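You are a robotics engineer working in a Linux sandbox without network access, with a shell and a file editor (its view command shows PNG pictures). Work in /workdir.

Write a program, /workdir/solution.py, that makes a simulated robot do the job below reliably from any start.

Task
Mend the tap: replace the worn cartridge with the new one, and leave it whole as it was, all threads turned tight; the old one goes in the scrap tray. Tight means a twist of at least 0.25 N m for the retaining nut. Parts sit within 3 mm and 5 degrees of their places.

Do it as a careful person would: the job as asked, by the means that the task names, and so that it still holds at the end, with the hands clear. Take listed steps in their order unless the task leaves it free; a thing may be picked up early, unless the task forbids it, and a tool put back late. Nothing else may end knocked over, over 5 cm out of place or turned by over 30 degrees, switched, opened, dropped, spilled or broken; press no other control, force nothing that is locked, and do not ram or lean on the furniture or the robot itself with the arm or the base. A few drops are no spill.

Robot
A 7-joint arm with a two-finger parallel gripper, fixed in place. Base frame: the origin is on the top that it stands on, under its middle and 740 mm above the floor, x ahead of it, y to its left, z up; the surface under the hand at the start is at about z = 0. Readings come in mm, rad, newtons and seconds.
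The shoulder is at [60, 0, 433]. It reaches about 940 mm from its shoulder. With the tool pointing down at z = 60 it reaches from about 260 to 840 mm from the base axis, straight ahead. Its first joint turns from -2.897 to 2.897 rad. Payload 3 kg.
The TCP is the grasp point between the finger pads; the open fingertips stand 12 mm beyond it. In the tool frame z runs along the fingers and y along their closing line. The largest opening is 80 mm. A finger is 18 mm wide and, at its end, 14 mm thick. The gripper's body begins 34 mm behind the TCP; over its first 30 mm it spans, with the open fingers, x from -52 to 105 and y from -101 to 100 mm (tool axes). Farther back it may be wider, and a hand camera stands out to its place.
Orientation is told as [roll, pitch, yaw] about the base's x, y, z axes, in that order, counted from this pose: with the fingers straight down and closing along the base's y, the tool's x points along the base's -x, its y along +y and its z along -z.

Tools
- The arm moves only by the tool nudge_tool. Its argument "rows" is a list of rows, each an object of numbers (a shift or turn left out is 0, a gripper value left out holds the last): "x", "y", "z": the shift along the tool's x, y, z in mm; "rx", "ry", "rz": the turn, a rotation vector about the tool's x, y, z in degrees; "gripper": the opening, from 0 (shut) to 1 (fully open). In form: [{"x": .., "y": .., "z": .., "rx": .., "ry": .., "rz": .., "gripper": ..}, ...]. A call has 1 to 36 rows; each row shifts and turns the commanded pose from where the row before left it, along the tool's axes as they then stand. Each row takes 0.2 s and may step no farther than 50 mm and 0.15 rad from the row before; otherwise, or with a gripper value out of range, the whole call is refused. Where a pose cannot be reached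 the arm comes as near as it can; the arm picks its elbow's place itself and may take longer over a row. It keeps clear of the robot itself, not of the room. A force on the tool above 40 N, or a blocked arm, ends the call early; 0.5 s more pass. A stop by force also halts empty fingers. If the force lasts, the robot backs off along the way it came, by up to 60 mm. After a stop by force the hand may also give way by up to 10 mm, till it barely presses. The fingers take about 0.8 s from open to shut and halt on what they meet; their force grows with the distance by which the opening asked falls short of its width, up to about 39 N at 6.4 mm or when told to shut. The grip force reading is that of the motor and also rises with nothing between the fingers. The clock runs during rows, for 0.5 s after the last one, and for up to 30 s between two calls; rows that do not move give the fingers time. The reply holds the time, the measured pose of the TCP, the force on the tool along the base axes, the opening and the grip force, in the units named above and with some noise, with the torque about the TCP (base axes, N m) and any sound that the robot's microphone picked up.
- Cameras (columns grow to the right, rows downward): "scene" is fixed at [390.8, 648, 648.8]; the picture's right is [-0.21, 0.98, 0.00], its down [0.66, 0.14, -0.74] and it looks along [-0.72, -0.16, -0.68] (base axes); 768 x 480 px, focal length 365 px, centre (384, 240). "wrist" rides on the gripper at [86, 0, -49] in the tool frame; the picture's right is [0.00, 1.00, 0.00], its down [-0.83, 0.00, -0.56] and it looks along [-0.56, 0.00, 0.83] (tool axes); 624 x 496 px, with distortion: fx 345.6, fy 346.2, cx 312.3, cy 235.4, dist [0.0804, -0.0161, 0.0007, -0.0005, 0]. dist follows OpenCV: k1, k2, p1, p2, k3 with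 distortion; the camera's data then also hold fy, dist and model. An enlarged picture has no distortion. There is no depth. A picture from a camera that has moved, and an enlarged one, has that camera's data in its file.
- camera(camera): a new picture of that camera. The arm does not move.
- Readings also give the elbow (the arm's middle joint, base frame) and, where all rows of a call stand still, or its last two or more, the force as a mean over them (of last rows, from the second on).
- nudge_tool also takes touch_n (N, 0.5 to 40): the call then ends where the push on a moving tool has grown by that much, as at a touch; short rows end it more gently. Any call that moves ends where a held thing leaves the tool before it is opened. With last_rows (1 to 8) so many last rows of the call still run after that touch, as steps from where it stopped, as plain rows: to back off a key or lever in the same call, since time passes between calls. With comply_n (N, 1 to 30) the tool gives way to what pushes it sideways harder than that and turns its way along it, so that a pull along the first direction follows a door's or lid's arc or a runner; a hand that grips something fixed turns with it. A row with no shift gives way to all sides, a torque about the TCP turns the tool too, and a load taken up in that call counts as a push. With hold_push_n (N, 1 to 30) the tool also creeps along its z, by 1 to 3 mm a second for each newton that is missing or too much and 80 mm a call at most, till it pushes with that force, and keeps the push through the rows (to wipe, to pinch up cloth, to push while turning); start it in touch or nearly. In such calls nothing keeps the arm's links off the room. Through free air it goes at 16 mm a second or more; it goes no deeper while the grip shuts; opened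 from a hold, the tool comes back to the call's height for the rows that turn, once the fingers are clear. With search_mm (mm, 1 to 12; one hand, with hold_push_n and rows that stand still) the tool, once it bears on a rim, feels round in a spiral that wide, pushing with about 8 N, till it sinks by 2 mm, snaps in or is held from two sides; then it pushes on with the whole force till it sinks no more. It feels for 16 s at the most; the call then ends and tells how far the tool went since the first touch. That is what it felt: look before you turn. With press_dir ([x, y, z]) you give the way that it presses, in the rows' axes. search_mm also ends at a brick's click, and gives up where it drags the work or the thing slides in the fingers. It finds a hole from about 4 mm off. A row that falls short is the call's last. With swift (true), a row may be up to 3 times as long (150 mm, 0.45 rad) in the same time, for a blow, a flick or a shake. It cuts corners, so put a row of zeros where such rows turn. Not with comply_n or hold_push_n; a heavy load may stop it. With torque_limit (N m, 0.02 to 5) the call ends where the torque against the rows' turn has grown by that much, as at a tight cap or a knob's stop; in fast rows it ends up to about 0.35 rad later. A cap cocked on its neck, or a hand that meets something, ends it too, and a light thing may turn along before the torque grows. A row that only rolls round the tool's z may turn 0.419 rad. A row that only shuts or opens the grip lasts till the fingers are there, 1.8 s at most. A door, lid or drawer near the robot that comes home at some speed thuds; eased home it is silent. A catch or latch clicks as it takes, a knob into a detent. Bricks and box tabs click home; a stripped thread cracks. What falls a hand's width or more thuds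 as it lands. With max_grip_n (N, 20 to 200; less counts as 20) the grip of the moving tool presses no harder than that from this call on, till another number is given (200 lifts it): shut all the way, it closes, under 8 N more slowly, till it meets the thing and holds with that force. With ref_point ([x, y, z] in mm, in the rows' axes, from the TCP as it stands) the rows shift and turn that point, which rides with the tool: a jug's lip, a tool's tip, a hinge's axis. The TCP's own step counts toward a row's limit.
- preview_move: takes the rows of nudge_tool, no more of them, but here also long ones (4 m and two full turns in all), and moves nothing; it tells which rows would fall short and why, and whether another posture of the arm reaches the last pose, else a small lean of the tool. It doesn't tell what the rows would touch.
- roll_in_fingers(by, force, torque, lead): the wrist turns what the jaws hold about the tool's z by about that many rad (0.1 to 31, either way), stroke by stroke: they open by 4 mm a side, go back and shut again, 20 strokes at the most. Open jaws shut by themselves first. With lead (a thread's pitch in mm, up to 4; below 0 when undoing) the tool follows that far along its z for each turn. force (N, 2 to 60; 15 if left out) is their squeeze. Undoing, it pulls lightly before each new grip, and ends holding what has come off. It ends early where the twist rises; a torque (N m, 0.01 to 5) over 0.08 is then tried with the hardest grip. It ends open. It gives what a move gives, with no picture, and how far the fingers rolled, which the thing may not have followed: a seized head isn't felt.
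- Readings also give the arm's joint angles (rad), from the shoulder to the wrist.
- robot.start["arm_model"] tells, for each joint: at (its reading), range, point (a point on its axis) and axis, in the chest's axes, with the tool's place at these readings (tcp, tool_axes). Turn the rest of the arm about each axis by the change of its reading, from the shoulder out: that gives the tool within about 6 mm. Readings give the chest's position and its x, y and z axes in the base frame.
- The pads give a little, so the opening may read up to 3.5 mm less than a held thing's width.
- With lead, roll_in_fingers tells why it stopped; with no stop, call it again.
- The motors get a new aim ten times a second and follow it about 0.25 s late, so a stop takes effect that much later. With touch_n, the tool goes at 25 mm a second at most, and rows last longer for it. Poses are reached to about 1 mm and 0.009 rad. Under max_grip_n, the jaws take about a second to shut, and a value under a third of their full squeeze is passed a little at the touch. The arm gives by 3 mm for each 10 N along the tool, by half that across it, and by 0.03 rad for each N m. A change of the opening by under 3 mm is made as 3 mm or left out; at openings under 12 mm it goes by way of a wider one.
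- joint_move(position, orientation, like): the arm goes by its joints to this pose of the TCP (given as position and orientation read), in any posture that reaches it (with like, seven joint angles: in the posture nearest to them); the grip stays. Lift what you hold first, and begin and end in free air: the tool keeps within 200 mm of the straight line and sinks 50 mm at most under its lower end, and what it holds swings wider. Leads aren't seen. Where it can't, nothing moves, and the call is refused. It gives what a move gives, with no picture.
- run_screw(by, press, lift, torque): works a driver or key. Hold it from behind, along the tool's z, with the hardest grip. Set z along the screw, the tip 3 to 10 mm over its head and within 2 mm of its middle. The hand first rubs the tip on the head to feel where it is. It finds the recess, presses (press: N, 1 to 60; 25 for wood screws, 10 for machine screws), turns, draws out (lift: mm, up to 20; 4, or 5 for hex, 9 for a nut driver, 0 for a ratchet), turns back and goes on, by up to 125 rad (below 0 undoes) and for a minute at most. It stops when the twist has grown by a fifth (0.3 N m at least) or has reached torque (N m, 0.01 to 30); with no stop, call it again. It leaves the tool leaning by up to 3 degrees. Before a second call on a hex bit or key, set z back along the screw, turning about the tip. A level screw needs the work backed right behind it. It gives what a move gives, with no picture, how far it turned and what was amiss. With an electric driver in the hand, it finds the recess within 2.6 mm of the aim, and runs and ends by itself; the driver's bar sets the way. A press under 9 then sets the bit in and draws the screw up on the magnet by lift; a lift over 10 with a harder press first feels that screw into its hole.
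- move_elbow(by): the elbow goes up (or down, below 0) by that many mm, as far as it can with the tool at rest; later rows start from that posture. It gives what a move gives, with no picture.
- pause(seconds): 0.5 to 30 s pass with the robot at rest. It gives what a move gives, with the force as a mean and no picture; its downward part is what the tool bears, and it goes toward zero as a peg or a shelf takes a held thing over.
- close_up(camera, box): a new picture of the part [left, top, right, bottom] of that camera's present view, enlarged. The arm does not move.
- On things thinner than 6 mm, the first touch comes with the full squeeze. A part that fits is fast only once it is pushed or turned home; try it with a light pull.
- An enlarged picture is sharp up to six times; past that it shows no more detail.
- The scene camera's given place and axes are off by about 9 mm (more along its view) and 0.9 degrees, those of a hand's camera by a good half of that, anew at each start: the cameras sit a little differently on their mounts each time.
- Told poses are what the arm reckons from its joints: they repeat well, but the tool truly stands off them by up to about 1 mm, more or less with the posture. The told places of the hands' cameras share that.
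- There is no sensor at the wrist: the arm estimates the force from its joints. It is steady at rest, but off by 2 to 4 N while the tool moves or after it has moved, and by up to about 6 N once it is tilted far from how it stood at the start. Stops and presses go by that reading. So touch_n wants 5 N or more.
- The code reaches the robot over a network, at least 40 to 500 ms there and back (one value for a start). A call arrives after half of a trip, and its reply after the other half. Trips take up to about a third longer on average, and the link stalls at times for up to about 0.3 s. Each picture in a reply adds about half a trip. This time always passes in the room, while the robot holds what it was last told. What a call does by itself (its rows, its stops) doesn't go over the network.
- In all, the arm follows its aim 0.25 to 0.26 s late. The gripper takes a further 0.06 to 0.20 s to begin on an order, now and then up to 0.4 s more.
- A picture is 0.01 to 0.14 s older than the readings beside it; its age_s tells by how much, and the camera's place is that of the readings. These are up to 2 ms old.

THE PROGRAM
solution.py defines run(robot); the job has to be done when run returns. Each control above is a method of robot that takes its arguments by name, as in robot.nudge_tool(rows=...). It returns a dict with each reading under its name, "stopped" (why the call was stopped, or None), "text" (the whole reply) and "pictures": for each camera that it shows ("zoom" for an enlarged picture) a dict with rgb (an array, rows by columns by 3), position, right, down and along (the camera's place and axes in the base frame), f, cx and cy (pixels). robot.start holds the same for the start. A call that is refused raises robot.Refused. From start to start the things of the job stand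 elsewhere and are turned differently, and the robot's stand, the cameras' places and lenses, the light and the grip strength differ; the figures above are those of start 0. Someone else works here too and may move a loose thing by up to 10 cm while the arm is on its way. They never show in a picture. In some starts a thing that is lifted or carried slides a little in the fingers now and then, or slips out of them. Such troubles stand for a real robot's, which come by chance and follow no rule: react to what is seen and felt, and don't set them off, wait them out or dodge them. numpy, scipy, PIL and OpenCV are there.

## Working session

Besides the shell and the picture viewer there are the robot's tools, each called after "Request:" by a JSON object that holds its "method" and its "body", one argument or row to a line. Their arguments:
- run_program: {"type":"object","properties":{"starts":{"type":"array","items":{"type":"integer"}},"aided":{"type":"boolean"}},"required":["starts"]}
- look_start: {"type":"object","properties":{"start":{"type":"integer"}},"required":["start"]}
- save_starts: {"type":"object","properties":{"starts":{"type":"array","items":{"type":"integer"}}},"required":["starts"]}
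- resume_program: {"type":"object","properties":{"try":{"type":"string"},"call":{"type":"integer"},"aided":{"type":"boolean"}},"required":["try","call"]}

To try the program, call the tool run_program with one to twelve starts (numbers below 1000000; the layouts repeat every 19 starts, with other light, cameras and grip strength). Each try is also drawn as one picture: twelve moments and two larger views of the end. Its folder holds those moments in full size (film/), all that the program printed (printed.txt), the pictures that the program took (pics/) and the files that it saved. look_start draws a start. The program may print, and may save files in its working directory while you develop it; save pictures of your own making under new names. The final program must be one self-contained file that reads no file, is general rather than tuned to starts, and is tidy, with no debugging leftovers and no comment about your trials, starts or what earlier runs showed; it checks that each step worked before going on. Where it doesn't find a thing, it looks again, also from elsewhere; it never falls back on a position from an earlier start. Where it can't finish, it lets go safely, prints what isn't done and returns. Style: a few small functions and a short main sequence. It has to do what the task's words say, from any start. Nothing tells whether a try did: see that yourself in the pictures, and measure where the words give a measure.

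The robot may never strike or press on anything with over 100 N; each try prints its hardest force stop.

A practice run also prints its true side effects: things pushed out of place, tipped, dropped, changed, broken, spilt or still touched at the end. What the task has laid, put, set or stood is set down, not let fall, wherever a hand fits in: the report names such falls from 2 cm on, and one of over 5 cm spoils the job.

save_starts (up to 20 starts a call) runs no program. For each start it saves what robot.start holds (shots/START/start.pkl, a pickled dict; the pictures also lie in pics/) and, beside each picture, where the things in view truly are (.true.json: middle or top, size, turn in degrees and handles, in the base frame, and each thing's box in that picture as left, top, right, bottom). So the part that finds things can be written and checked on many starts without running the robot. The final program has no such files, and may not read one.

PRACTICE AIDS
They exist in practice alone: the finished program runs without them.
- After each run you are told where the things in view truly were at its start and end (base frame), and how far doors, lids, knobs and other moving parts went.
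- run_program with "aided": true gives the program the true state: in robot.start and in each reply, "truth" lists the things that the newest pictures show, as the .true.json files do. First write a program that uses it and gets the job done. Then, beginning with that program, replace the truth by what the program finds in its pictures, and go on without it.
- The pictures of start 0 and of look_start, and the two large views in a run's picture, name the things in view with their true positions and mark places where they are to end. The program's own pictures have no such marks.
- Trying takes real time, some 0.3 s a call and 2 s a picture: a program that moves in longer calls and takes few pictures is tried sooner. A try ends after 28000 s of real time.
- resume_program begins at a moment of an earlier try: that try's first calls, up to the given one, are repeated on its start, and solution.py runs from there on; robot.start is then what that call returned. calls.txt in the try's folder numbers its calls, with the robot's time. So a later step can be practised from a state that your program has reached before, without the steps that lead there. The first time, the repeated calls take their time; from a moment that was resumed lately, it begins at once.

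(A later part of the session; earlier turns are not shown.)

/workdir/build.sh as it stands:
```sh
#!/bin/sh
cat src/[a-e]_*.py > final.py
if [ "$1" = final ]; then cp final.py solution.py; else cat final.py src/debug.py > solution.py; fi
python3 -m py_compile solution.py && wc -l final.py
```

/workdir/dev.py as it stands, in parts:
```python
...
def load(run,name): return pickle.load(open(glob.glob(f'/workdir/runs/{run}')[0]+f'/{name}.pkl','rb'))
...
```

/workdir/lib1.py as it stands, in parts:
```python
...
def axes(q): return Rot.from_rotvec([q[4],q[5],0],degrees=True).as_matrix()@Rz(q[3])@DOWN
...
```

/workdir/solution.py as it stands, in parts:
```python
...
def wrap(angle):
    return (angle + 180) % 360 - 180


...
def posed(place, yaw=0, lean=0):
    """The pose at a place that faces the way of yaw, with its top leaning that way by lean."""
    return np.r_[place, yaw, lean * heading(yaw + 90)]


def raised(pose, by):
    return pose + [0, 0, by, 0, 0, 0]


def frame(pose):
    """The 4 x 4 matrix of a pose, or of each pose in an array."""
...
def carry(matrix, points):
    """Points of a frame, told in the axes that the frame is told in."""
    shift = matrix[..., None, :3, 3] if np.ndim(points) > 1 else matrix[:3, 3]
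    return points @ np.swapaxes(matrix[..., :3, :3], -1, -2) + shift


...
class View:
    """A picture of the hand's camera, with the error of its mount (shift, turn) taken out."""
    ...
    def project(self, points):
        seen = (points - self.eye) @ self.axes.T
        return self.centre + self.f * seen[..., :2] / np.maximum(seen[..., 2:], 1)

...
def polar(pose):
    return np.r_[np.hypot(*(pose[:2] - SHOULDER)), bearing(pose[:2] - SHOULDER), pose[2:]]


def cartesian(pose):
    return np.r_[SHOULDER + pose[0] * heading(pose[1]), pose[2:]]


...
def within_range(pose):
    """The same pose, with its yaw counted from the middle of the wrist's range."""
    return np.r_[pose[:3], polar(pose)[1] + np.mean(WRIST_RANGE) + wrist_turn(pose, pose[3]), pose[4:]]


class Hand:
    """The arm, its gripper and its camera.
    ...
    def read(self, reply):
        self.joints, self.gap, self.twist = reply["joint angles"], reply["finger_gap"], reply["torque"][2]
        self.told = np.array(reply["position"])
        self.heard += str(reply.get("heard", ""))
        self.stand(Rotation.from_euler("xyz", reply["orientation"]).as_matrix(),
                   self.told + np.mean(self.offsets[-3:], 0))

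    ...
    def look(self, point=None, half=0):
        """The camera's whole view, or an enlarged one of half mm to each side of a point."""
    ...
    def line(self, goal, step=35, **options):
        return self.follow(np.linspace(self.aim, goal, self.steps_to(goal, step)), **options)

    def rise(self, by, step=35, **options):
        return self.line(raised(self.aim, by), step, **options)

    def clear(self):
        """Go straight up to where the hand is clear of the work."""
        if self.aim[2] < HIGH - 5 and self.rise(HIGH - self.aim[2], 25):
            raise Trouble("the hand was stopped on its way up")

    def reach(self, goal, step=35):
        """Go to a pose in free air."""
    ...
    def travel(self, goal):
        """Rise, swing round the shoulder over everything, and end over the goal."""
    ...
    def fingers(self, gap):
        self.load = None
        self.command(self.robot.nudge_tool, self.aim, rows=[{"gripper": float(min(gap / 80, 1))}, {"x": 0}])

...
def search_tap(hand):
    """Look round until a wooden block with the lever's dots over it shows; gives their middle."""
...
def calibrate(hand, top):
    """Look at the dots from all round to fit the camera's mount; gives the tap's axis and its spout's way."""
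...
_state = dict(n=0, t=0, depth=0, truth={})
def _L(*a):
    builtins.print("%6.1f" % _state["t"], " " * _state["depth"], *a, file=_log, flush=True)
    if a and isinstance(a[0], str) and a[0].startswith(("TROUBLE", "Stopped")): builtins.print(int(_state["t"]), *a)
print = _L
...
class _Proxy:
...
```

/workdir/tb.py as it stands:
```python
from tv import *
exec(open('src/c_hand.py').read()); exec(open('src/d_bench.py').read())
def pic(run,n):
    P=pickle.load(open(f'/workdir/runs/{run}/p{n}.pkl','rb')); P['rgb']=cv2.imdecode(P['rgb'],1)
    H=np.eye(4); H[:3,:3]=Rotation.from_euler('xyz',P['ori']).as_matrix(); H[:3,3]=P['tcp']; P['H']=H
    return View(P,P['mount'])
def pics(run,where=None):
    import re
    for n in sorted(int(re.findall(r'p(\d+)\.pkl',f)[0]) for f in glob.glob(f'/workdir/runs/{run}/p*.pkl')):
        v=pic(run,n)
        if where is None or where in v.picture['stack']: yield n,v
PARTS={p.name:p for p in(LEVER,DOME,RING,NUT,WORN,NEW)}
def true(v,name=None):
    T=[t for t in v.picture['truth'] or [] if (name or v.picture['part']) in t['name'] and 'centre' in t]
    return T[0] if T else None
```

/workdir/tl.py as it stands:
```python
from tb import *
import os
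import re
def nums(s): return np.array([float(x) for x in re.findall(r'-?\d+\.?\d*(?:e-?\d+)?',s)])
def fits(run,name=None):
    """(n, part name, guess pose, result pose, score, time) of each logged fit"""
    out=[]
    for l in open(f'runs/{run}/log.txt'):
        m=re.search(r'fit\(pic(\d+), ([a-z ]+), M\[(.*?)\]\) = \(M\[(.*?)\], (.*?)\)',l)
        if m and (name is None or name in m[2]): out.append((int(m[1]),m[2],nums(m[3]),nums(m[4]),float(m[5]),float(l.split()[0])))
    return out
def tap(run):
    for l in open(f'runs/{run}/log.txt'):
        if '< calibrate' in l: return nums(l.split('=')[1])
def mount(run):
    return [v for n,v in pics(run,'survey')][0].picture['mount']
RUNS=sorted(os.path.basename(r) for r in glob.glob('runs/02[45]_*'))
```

View /workdir/tmp/a.png

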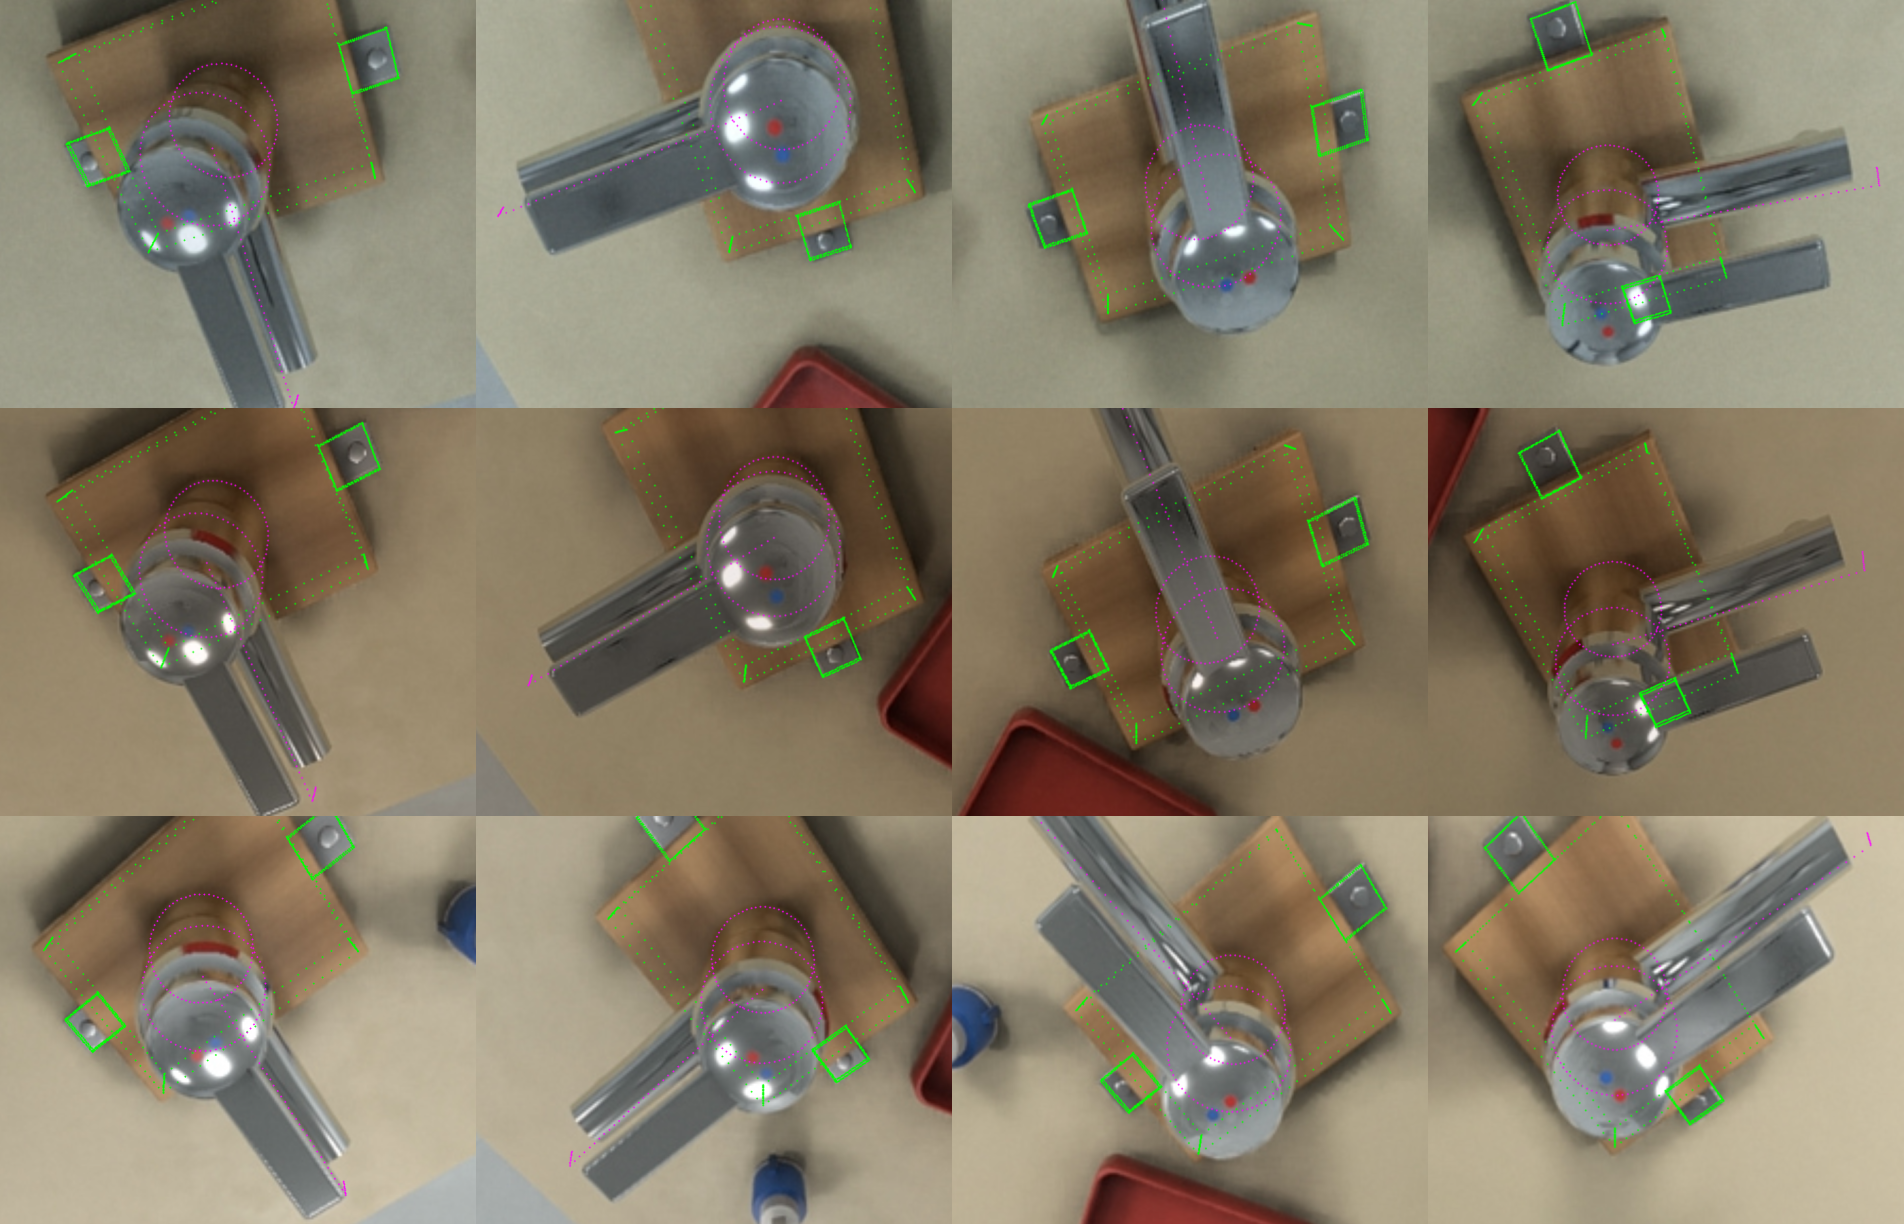

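```bash
cd /workdir; cat > exp27.py <<'E'

def _exp(robot):
    hand = Hand(robot); tap = calibrate(hand, search_tap(hand)); T = frame(tap); az = polar(tap)[1]
    def probe(label, yaw, z, start, end):
        def at(p): return within_range(posed([*(tap[:2] - carry(frame(posed([0, 0, 0], yaw)), np.array([*p, 0.]))[:2]), z], yaw))
        try:
            hand.travel(at(start)); hand.line(at(start), 20, touch_n=12)
            s = hand.line(at(end), 3, touch_n=7)
            builtins.print(label, z, bool(s), carry(np.linalg.inv(hand.frame), tap[:3]).round(1)[:2]); hand.line(at(start), 20); hand.clear()
        except Trouble as e: builtins.print(label, e)
    hand.fingers(0)
    for z in (128, 100, 65):
        for y in (0, 70): probe("front", tap[3], z, (100, y), (36, y))
    probe("camside", tap[3] + 180, 100, (-86, 90), (-86, 20))
    probe("camside", tap[3] + 180, 100, (-86, -90), (-86, -20))
    probe("camside", tap[3] + 180, 65, (-86, 90), (-86, 20))
    for z in (128, 100, 65): probe("back", tap[3] + 180, z, (-150, 0), (-60, 0))
    probe("back", tap[3] + 180, 128, (-100, 70), (-36, 70))
    spot = cartesian(posed([470, az + 27 * np.sign(-wrap(tap[3] - az)) , 0]))[:3]; d = polar(spot)[1]
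    spot = carry(T, np.array([60, 200., 0])); d = polar(spot)[1]; builtins.print(spot)
    for lean, turn in ((-25, 0), (-40, 0), (55, 180), (70, 180), (80, 180)):
        try:
            p = within_range(posed(spot + [0, 0, 110], d + turn, lean)); hand.travel(p); hand.reach(p)
            s = hand.line(raised(p, -105), 3, touch_n=7); builtins.print("lean", lean, s and s[:40], hand.pose.round(1), hand.joints)
            robot.r.camera(camera="scene")
            hand.rise(60)
            if lean == 70: hand.look()
        except Trouble as e: builtins.print(lean, e)
def run(robot):
    try: _exp(_Proxy(robot)); builtins.print("returned")
    except Exception as e:
        _L(traceback.format_exc()); builtins.print("FAILED", repr(e), _state.get("part"))
E
./build.sh; cat exp27.py >> solution.py; python3 -c "
import json,glob
for s in (1,4,5,8):
  for f in glob.glob(f'shots/{s}/pics/*scene.true.json'): print(s,[(t['name'][:9],t.get('centre'),t.get('yaw')) for t in json.load(open(f))] if isinstance(json.load(open(f)),list) else str(json.load(open(f)))[:600])
"
```

```text
989 final.py
1 {'time_s': 0.0, 'things': [{'name': 'new cartridge', 'centre': [629.0, 501.0, 37.0], 'size': [35.0, 38.0, 74.0], 'yaw': -31.0, 'tilt': 0, 'foot_top_z': [0.0, 74.0], 'box': [662, 210, 686, 234]}, {'name': 'cover dome', 'centre': [406.0, 174.0, 126.0], 'size': [56.0, 56.0, 44.0], 'yaw': 45.0, 'tilt': 0, 'foot_top_z': [104.0, 149.0], 'box': [574, 245, 605, 273]}, {'name': 'mixer lever', 'centre': [427.0, 153.0, 167.0], 'size': [45.0, 105.0, 31.0], 'yaw': 45.0, 'tilt': 0, 'foot_top_z': [151.0, 182.0], 'box': [584, 238, 630, 275]}, {'name': 'scrap tray', 'top': [585.0, 315.0, 4.0], 'size': [144.0, 
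4 {'time_s': 0.0, 'things': [{'name': 'new cartridge', 'centre': [685.0, -54.0, 37.0], 'size': [35.0, 38.0, 74.0], 'yaw': 170.0, 'tilt': 0, 'foot_top_z': [0.0, 74.0], 'box': [419, 143, 433, 171]}, {'name': 'cover dome', 'centre': [410.0, -164.0, 126.0], 'size': [56.0, 56.0, 44.0], 'yaw': 0.0, 'tilt': 0, 'foot_top_z': [104.0, 149.0], 'box': [371, 197, 399, 224]}, {'name': 'mixer lever', 'centre': [410.0, -194.0, 167.0], 'size': [45.0, 105.0, 31.0], 'yaw': 0.0, 'tilt': 0, 'foot_top_z': [151.0, 182.0], 'box': [373, 182, 421, 213]}, {'name': 'scrap tray', 'top': [535.0, -66.0, 4.0], 'size': [144.0, 
5 {'time_s': 0.0, 'things': [{'name': 'new cartridge', 'centre': [663.0, -261.0, 37.0], 'size': [35.0, 38.0, 74.0], 'yaw': -60.0, 'tilt': 0, 'foot_top_z': [0.0, 74.0], 'box': [465, 320, 487, 353]}, {'name': 'cover dome', 'centre': [410.0, -214.0, 126.0], 'size': [56.0, 56.0, 44.0], 'yaw': 0.0, 'tilt': 0, 'foot_top_z': [104.0, 149.0], 'box': [321, 292, 354, 325]}, {'name': 'mixer lever', 'centre': [410.0, -244.0, 167.0], 'size': [45.0, 105.0, 31.0], 'yaw': 0.0, 'tilt': 0, 'foot_top_z': [151.0, 182.0], 'box': [322, 279, 349, 327]}, {'name': 'scrap tray', 'top': [604.0, -131.0, 4.0], 'size': [144.0
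8 {'time_s': 0.0, 'things': [{'name': 'new cartridge', 'centre': [534.0, -346.0, 37.0], 'size': [35.0, 38.0, 74.0], 'yaw': -114.0, 'tilt': 0, 'foot_top_z': [0.0, 74.0], 'box': [525, 424, 555, 457]}, {'name': 'cover dome', 'centre': [410.0, -264.0, 126.0], 'size': [56.0, 56.0, 44.0], 'yaw': 0.0, 'tilt': 0, 'foot_top_z': [104.0, 149.0], 'box': [466, 319, 504, 358]}, {'name': 'mixer lever', 'centre': [410.0, -294.0, 167.0], 'size': [45.0, 105.0, 31.0], 'yaw': 0.0, 'tilt': 0, 'foot_top_z': [151.0, 182.0], 'box': [472, 309, 504, 365]}, {'name': 'scrap tray', 'top': [534.0, -151.0, 4.0], 'size': [144.
```

```bash
cd /workdir; python3 - <<'E'
s=open('exp27.py').read()
s=s.replace("np.array([60, 200., 0])","np.array([95, 140., 0])").replace("((-25, 0), (-40, 0), (55, 180), (70, 180), (80, 180))","((-25, 30), (-40, 30), (55, 30), (70, 30), (80, 30))").replace("            robot.r.camera(camera=\"scene\")\n","")
s=s.replace("def run(robot)","""    for turn in (0, 90):
        hand.travel(posed([520, -100, 250], turn)); P = robot.start["pictures"]["scene"]; c = View(P, np.zeros(6)).project(np.array([520, -100, 330.]))
        robot.r.close_up(camera="scene", box=[int(c[0] - 128), int(c[1] - 80), int(c[0] + 128), int(c[1] + 80)])
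def run(robot)""")
open('exp27.py','w').write(s)
E
./build.sh; cat exp27.py >> solution.py
```

```text
989 final.py
```

Request:
{"method": "run_program", "body": {
  "starts": [4],
  "aided": true
}}

```text
start 4: the program ran to its end; ended at 320 s after 133 calls; force stops 0; side effects: none; picture: runs/027_start4/film.png
truly, at the start (base frame, mm): new cartridge middle [685.0, -54.0, 37.0], turned 170.0 degrees; cover dome middle [410.0, -164.0, 126.0], turned 0.0 degrees; mixer lever middle [410.0, -194.0, 167.0], turned 0.0 degrees; scrap tray top [535.0, -66.0, 4.0], turned 123.0 degrees
truly, at the end (base frame, mm): new cartridge middle [685.0, -54.0, 37.0], turned 170.0 degrees; cover dome middle [410.0, -165.0, 126.0], turned 0.0 degrees; mixer lever middle [410.0, -194.0, 166.0], turned 0.0 degrees; scrap tray top [535.0, -66.0, 4.0], turned 123.0 degrees; scrap tray middle [535.0, -66.0, 14.0], turned 123.0 degrees; tap leaflet middle [520.0, 184.0, 133.0], turned 4.0 degrees
front 128 True [65.6  0.1]
front 128 True [39.8 69.9]
front 100 True [75.4 -2.6]
front 100 True [44.5 70.2]
front 65 True [79.9 -0.5]
front 65 True [46.1 69.5]
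camside 100 True [-86.9  34.6]
camside 100 True [-85.9 -31.8]
camside 65 True [-86.5  41.6]
back 128 False [-60.3  -0.3]
back 100 True [-127.9    1.1]
back 65 True [-137.1    0.2]
back 128 True [-40.1  70.5]
[ 548.52 -260.4     0.  ]
lean -25 stopped in row 17: the force on the tool [ 548.7 -260.4   64.3    2.     0.9  -24.7] [-1.04, 0.887, 0.607, 2.197, 0.763, -0.253, -1.515]
lean -40 stopped in row 8: the force on the tool  [ 549.8 -260.7   93.3    2.     1.2  -40. ] [-0.925, 0.733, 0.421, 2.051, 2.323, 0.216, -3.009]
lean 55 stopped in row 33: the force on the tool [ 550.1 -260.    14.5    2.2   -2.    54.9] [-0.243, 1.358, -0.195, 1.031, -0.143, 1.658, -0.358]
lean 70 None [ 546.7 -260.7   76.5    2.2   -2.7   70. ] [-0.218, 1.62, -0.358, 0.487, -0.108, 2.189, -0.48]
80 the arm did not get to a place
returned
```

```bash
cd /workdir; ls runs/027_start4/pics | tail -6; python3 -c "
import cv2,glob,numpy as np
f=sorted(glob.glob('runs/027_start4/pics/*.png'))[-3:]
cv2.imwrite('tmp/a.png',np.hstack([cv2.resize(cv2.imread(x),None,fx=480/cv2.imread(x).shape[0],fy=480/cv2.imread(x).shape[0]) for x in f]))"
```

```text
154_zoom.json
154_zoom.png
163_zoom.json
163_zoom.png
167_zoom.json
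167_zoom.png
```

View /workdir/tmp/a.png

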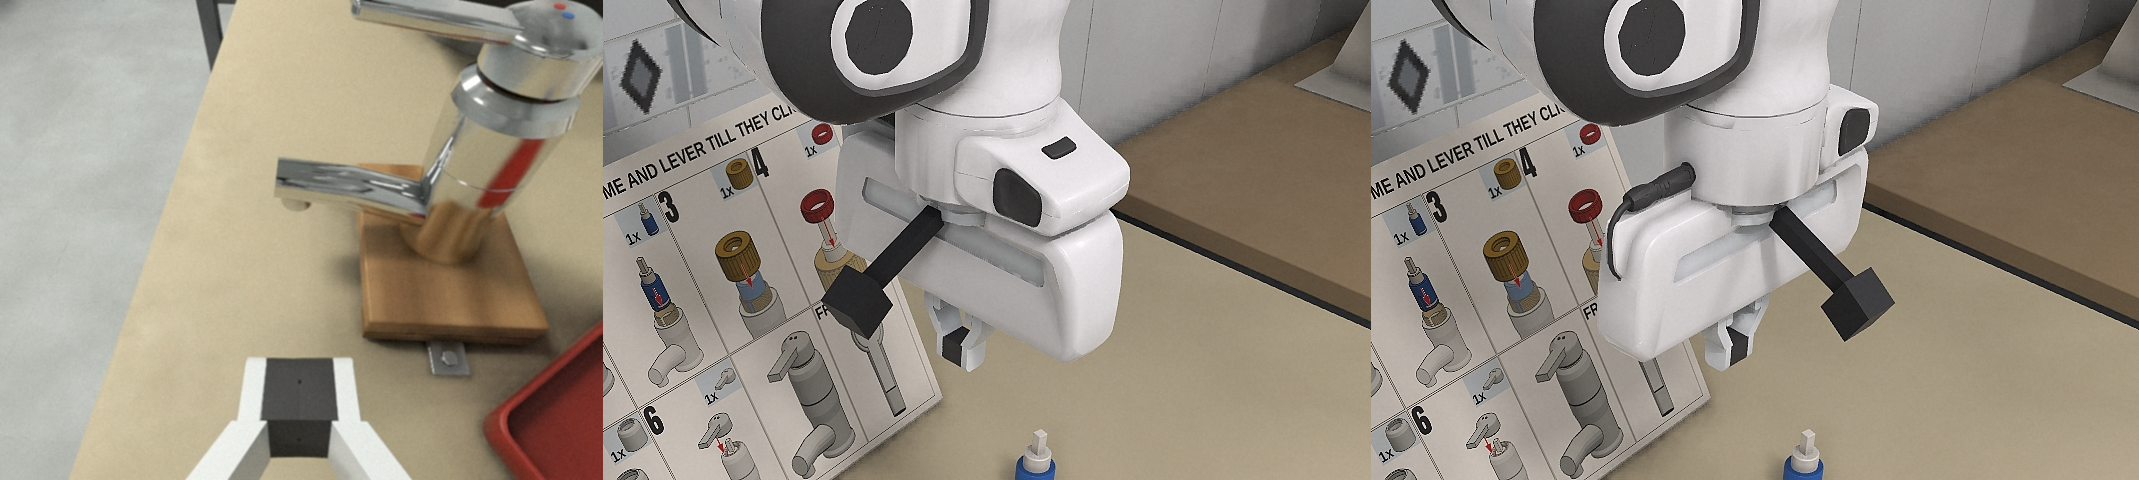

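```bash
cd /workdir; python3 -c "
from tl import *
n,v=list(pics('027_start4'))[-1]; T=frame(tap('027_start4')); e=carry(np.linalg.inv(T),v.eye)
for p in [(277,158),(275,188),(425,186),(428,220),(295,210),(402,235),(478,245),(352,0),(352,18)]:
    r=np.r_[(np.array(p)*496/480-v.centre)/v.f,1]@v.axes@T[:3,:3]; print(p,(e-r*e[1]/r[1]).round(0))
"
```

```text
(277, 158) [115.   0.  92.]
(275, 188) [117.   0.  67.]
(425, 186) [23.  0. 74.]
(428, 220) [12.  0. 40.]
(295, 210) [104.   0.  45.]
(402, 235) [25.  0. 21.]
(478, 245) [-35.   0.  12.]
(352, 0) [ 81.   0. 175.]
(352, 18) [ 80.   0. 169.]
```

```bash
cd /workdir; for r in runs/02[45]_*; do grep -h "new cartridge (" $r/log.txt | sed "s/new cartridge//; s/  */ /g" | awk -v r=${r#runs/} '{$1=""; printf "%s |", $0} END{if(NR)print " " r}' | sed -E 's/([0-9]\.[0-9])[0-9]+/\1/g'; done; t=$(grep "> insert(new" runs/025_start20/log.txt | head -1 | awk '{print $1}'); ./lg 025_start20 $t $(python3 -c "print($t+32)") 230
```

```text
 (0, 0, 0) 23.0 [-0.4 0.4] | (0, 0, 0) 0.1 [0.3 0.3] | 024_start19
 (0, 0, 0) 22.6 [ 0.5 -0.2] | (0, 0, 0) -0.2 [-0.1 0.0] | 025_start20
 (0, 0, 0) -0.0 [0.2 0.1] | 025_start23
 (0, 0, 0) -0.0 [0.3 0.6] | 025_start25
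 (0, 0, 0) 23.8 [ 0.0 -0.4 ] | (0, 0, 0) 23.4 [ 0.0 -0.1] | (1, 0, 2) 24.3 [ 1.3 -0.2] | (-1, 0, -2) -0.0 [-0. 0.2] | 025_start27
 (0, 0, 0) 0.3 [-0.0 -0.1] | 025_start29
 (0, 0, 0) 23.0 [0.1 0.1] | (0, 0, 0) 23.4 [ 0.0 -0.1] | (1, 0, 2) 23.6 [0.4 0.2] | (-1, 0, -2) -0.0 [-0.8 0.2] | 025_start31
 (0, 0, 0) -0.0 [0.0 0.6] | 025_start32
 (0, 0, 0) -0.0 [0.3 0.7] | 025_start34
 366.0 #228 nudge_8 [551.5 494.6 236.7 194.9 -0.1 -0. ] F [-2.0, 1.8, -0.9] Tz -0.05 gap 33.6 q3 0.3 
 366.0 > measure(new cartridge, M[ -0.2 0. -40.37 -176.91 -0.11 0. ])
 366.0 #229 pic | cartridge [553.0, 496.0, 232.0] y108 t0 z195.0
 366.0 < fit(pic229, new cartridge, M[550.61 494.9 194.67 18.07 0.03 0.04]) = (M[550.23 495. 194.38 17.84 0.09 -0.4 ], 3.19)
 366.0 < measure = M[ 0.13 -0.2 -40.66 -177.14 -0.05 0.44]
 366.0 < lift = M[ 0.13 -0.2 -40.66 -177.14 -0.05 0.44]
 366.0 < pick_up = M[ 0.13 -0.2 -40.66 -177.14 -0.05 0.44]
 366.0 < pick_up = M[ 0.13 -0.2 -40.66 -177.14 -0.05 0.44]
 366.0 > insert(new cartridge, M[ 0.13 -0.2 -40.66 -177.14 -0.05 0.44])
 369.3 #230 nudge_11 [406.3 173.3 236.8 131.9 0.7 0.4] F [-1.1, 1.4, 0.7] Tz -0.05 gap 33.6 q3 0.2 
 369.3 > measure(new cartridge, M[ 0.13 -0.2 -40.66 -177.14 -0.05 0.44])
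 369.3 #231 pic | cartridge [407.0, 172.0, 232.0] y44 t1 z194.0
 369.3 < fit(pic231, new cartridge, M[404.69 174.39 194.61 -45.21 0.34 0.12]) = (M[404.65 174.38 194.69 -45.45 0.51 0.2 ], 3.29)
 369.3 < measure = M[ 0.16 -0.16 -40.57 -177.38 -0.11 0.26]
 370.6 #232 nudge_1 [406.1 173.6 216.9 132.5 0.3 0.1] F [-1.2, -0.7, 0.4] Tz -0.01 gap 33.6 q3 0.2 
 373.0 #233 nudge_2 {'touch_n': 8} [405.6 173.5 170.7 132.5 0.2 0.2] F [-0.7, 0.0, -0.3] Tz -0.07 gap 33.6 q3 0.2 
 373.0 > measure(new cartridge, M[ 0.16 -0.16 -40.57 -177.38 -0.11 0.26])
 373.0 #234 pic | cartridge [407.0, 172.0, 166.0] y45 t0 z129.0
 373.0 < fit(pic234, new cartridge, M[404.35 174.16 128.58 -44.85 0.11 -0.04]) = (M[404.39 174.1 128.47 -45.97 -0.07 -0.19], 3.17)
 373.0 < measure = M[ 0.09 -0.15 -40.68 -178.49 -0.1 0.49]
 374.5 #235 nudge_2 {'touch_n': 8} [406.1 173.5 165.8 133. 0.2 0.2] F [-0.9, -0.7, -1.0] Tz -0.01 gap 33.6 q3 0.1 
 375.5 #236 nudge_2 {'touch_n': 8} [406.2 173.6 162.8 133.5 0.2 0.2] F [-0.8, -0.6, 0.1] Tz -0.09 gap 33.6 q3 0.1 
 377.3 #237 nudge_26 {'touch_n': 5} [406.4 173.6 156.9 133.5 0.2 0.2] F [-1.3, 1.2, -2.2] Tz -0.11 gap 33.6 q3 0.1 STOP 6: touch
 377.3 new cartridge (0, 0, 0) 22.64246631143817 [ 0.51 -0.21]
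 378.4 #238 nudge_3 [406.6 173.1 171.7 133.4 0.2 0.2] F [-1.5, -0.2, -0.4] Tz -0.03 gap 33.6 q3 0.2 
 379.2 #239 nudge_1 {'touch_n': 8} [406. 173.8 171.6 133.5 0.7 0.5] F [-0.7, -0.6, -1.1] Tz -0.02 gap 33.6 q3 0.2 
 379.2 > measure(new cartridge, M[ 0.09 -0.15 -40.68 -178.49 -0.1 0.49])
 379.2 #240 pic | cartridge [407.0, 173.0, 167.0] y46 t1 z129.0
 379.2 < fit(pic240, new cartridge, M[404.25 174.67 129.3 -44.97 0.33 0.08]) = (M[404.27 174.72 129.31 -43.57 0.35 0.13], 3.16)
 379.2 < measure = M[ 0.11 -0.19 -40.67 -177.09 -0.08 0.44]
 380.8 #241 nudge_3 {'touch_n': 8} [406.4 173.6 167.1 132.1 0.7 0.5] F [0.0, -0.7, -1.1] Tz 0.07 gap 33.6 q3 0.2 
 381.9 #242 nudge_3 {'touch_n': 8} [406.3 173.6 162.1 132.1 0.7 0.5] F [-0.1, -0.2, -1.4] Tz 0.04 gap 33.6 q3 0.2 
 387.3 #243 nudge_26 {'touch_n': 5} [405.8 173.8 134. 131.6 0.2 0.2] F [-0.6, -1.0, 0.9] Tz -0.05 gap 33.6 q3 0.1 STOP 24: touch
 387.3 new cartridge (0, 0, 0) -0.23651152896727012 [-0.18 0.03]
 387.3 > let_go(new cartridge)
 388.4 #244 nudge_2 [405.8 173.7 133.9 131.6 0.2 0.2] F [-0.7, -1.0, 0.9] Tz -0.05 gap 50.8 q3 0.1 
 390.0 #245 nudge_5 [405.4 173.8 236.1 131.6 0.2 0.2] F [-1.7, -0.4, 0.3] Tz -0.06 gap 50.8 q3 0.2 
 390.0 > height_on_tap(new cartridge)
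 392.1 #246 nudge_8 [406.2 174.3 236.3 72. 0. 0.2] F [-2.1, -1.1, -0.2] Tz -0.06 gap 50.8 q3 0.3 
 392.1 #247 pic | cartridge [407.0, 173.0, 129.0] y44 t0 z92.0
 392.1 < fit(pic247, new cartridge, M[404.62 174.45 92. -45.11 0. 0. ]) = (M[404.68 174.43 91.86 -45.3 -0. 0. ], 2.98)
 392.1 < height_on_tap = -0.14
 392.1 HEIGHT new cartridge -0.1427287586246564
 392.1 > do(nut)
 392.1 > pick_up(nut)
 392.1 > locate(nut)
 392.1 > watch([715. 240. 0. -22.08 0. 0. ], 0)
 395.2 #248 nudge_9 [678.5 226.1 235.1 20.3 -0. 0.5] F [1.1, 0.9, -1.4] Tz 0.05 gap 50.8 q3 0.1 
 395.2 #249 pic
 395.2 > sight_standing(nut, [715. 240. 0. -22.08 0. 0. ])
 395.2 #250 pic
 395.2 #251 pic
 395.2 < fit(pic251, nut, M[715. 240. 0. -22.08 0. 0. ]) = (M[714.19 240.22 0. -22.08 -0. 0. ], 4.93)
 395.2 < sight_standing = [714.19 240.22 0. -22.08 -0. 0. ]
 395.2 < locate = [714.19 240.22 0. -22.08 -0. 0. ]
 395.2 < best_yaw(nut, [714.19 240.22 0. -22.08 -0. 0. ]) = 180.00
 395.2 > lift(nut, [714.19 240.22 0. -22.08 -0. 0. ], 25.50, 180.00)
 395.2 > hover(nut, [714.19 240.22 25.5 180. -0. -0. ])
 397.5 #252 nudge_2 [678.4 226.1 235.4 20.4 -0. 0.4] F [1.1, 1.0, -1.3] Tz 0.06 gap 67.6 q3 0.1 
```

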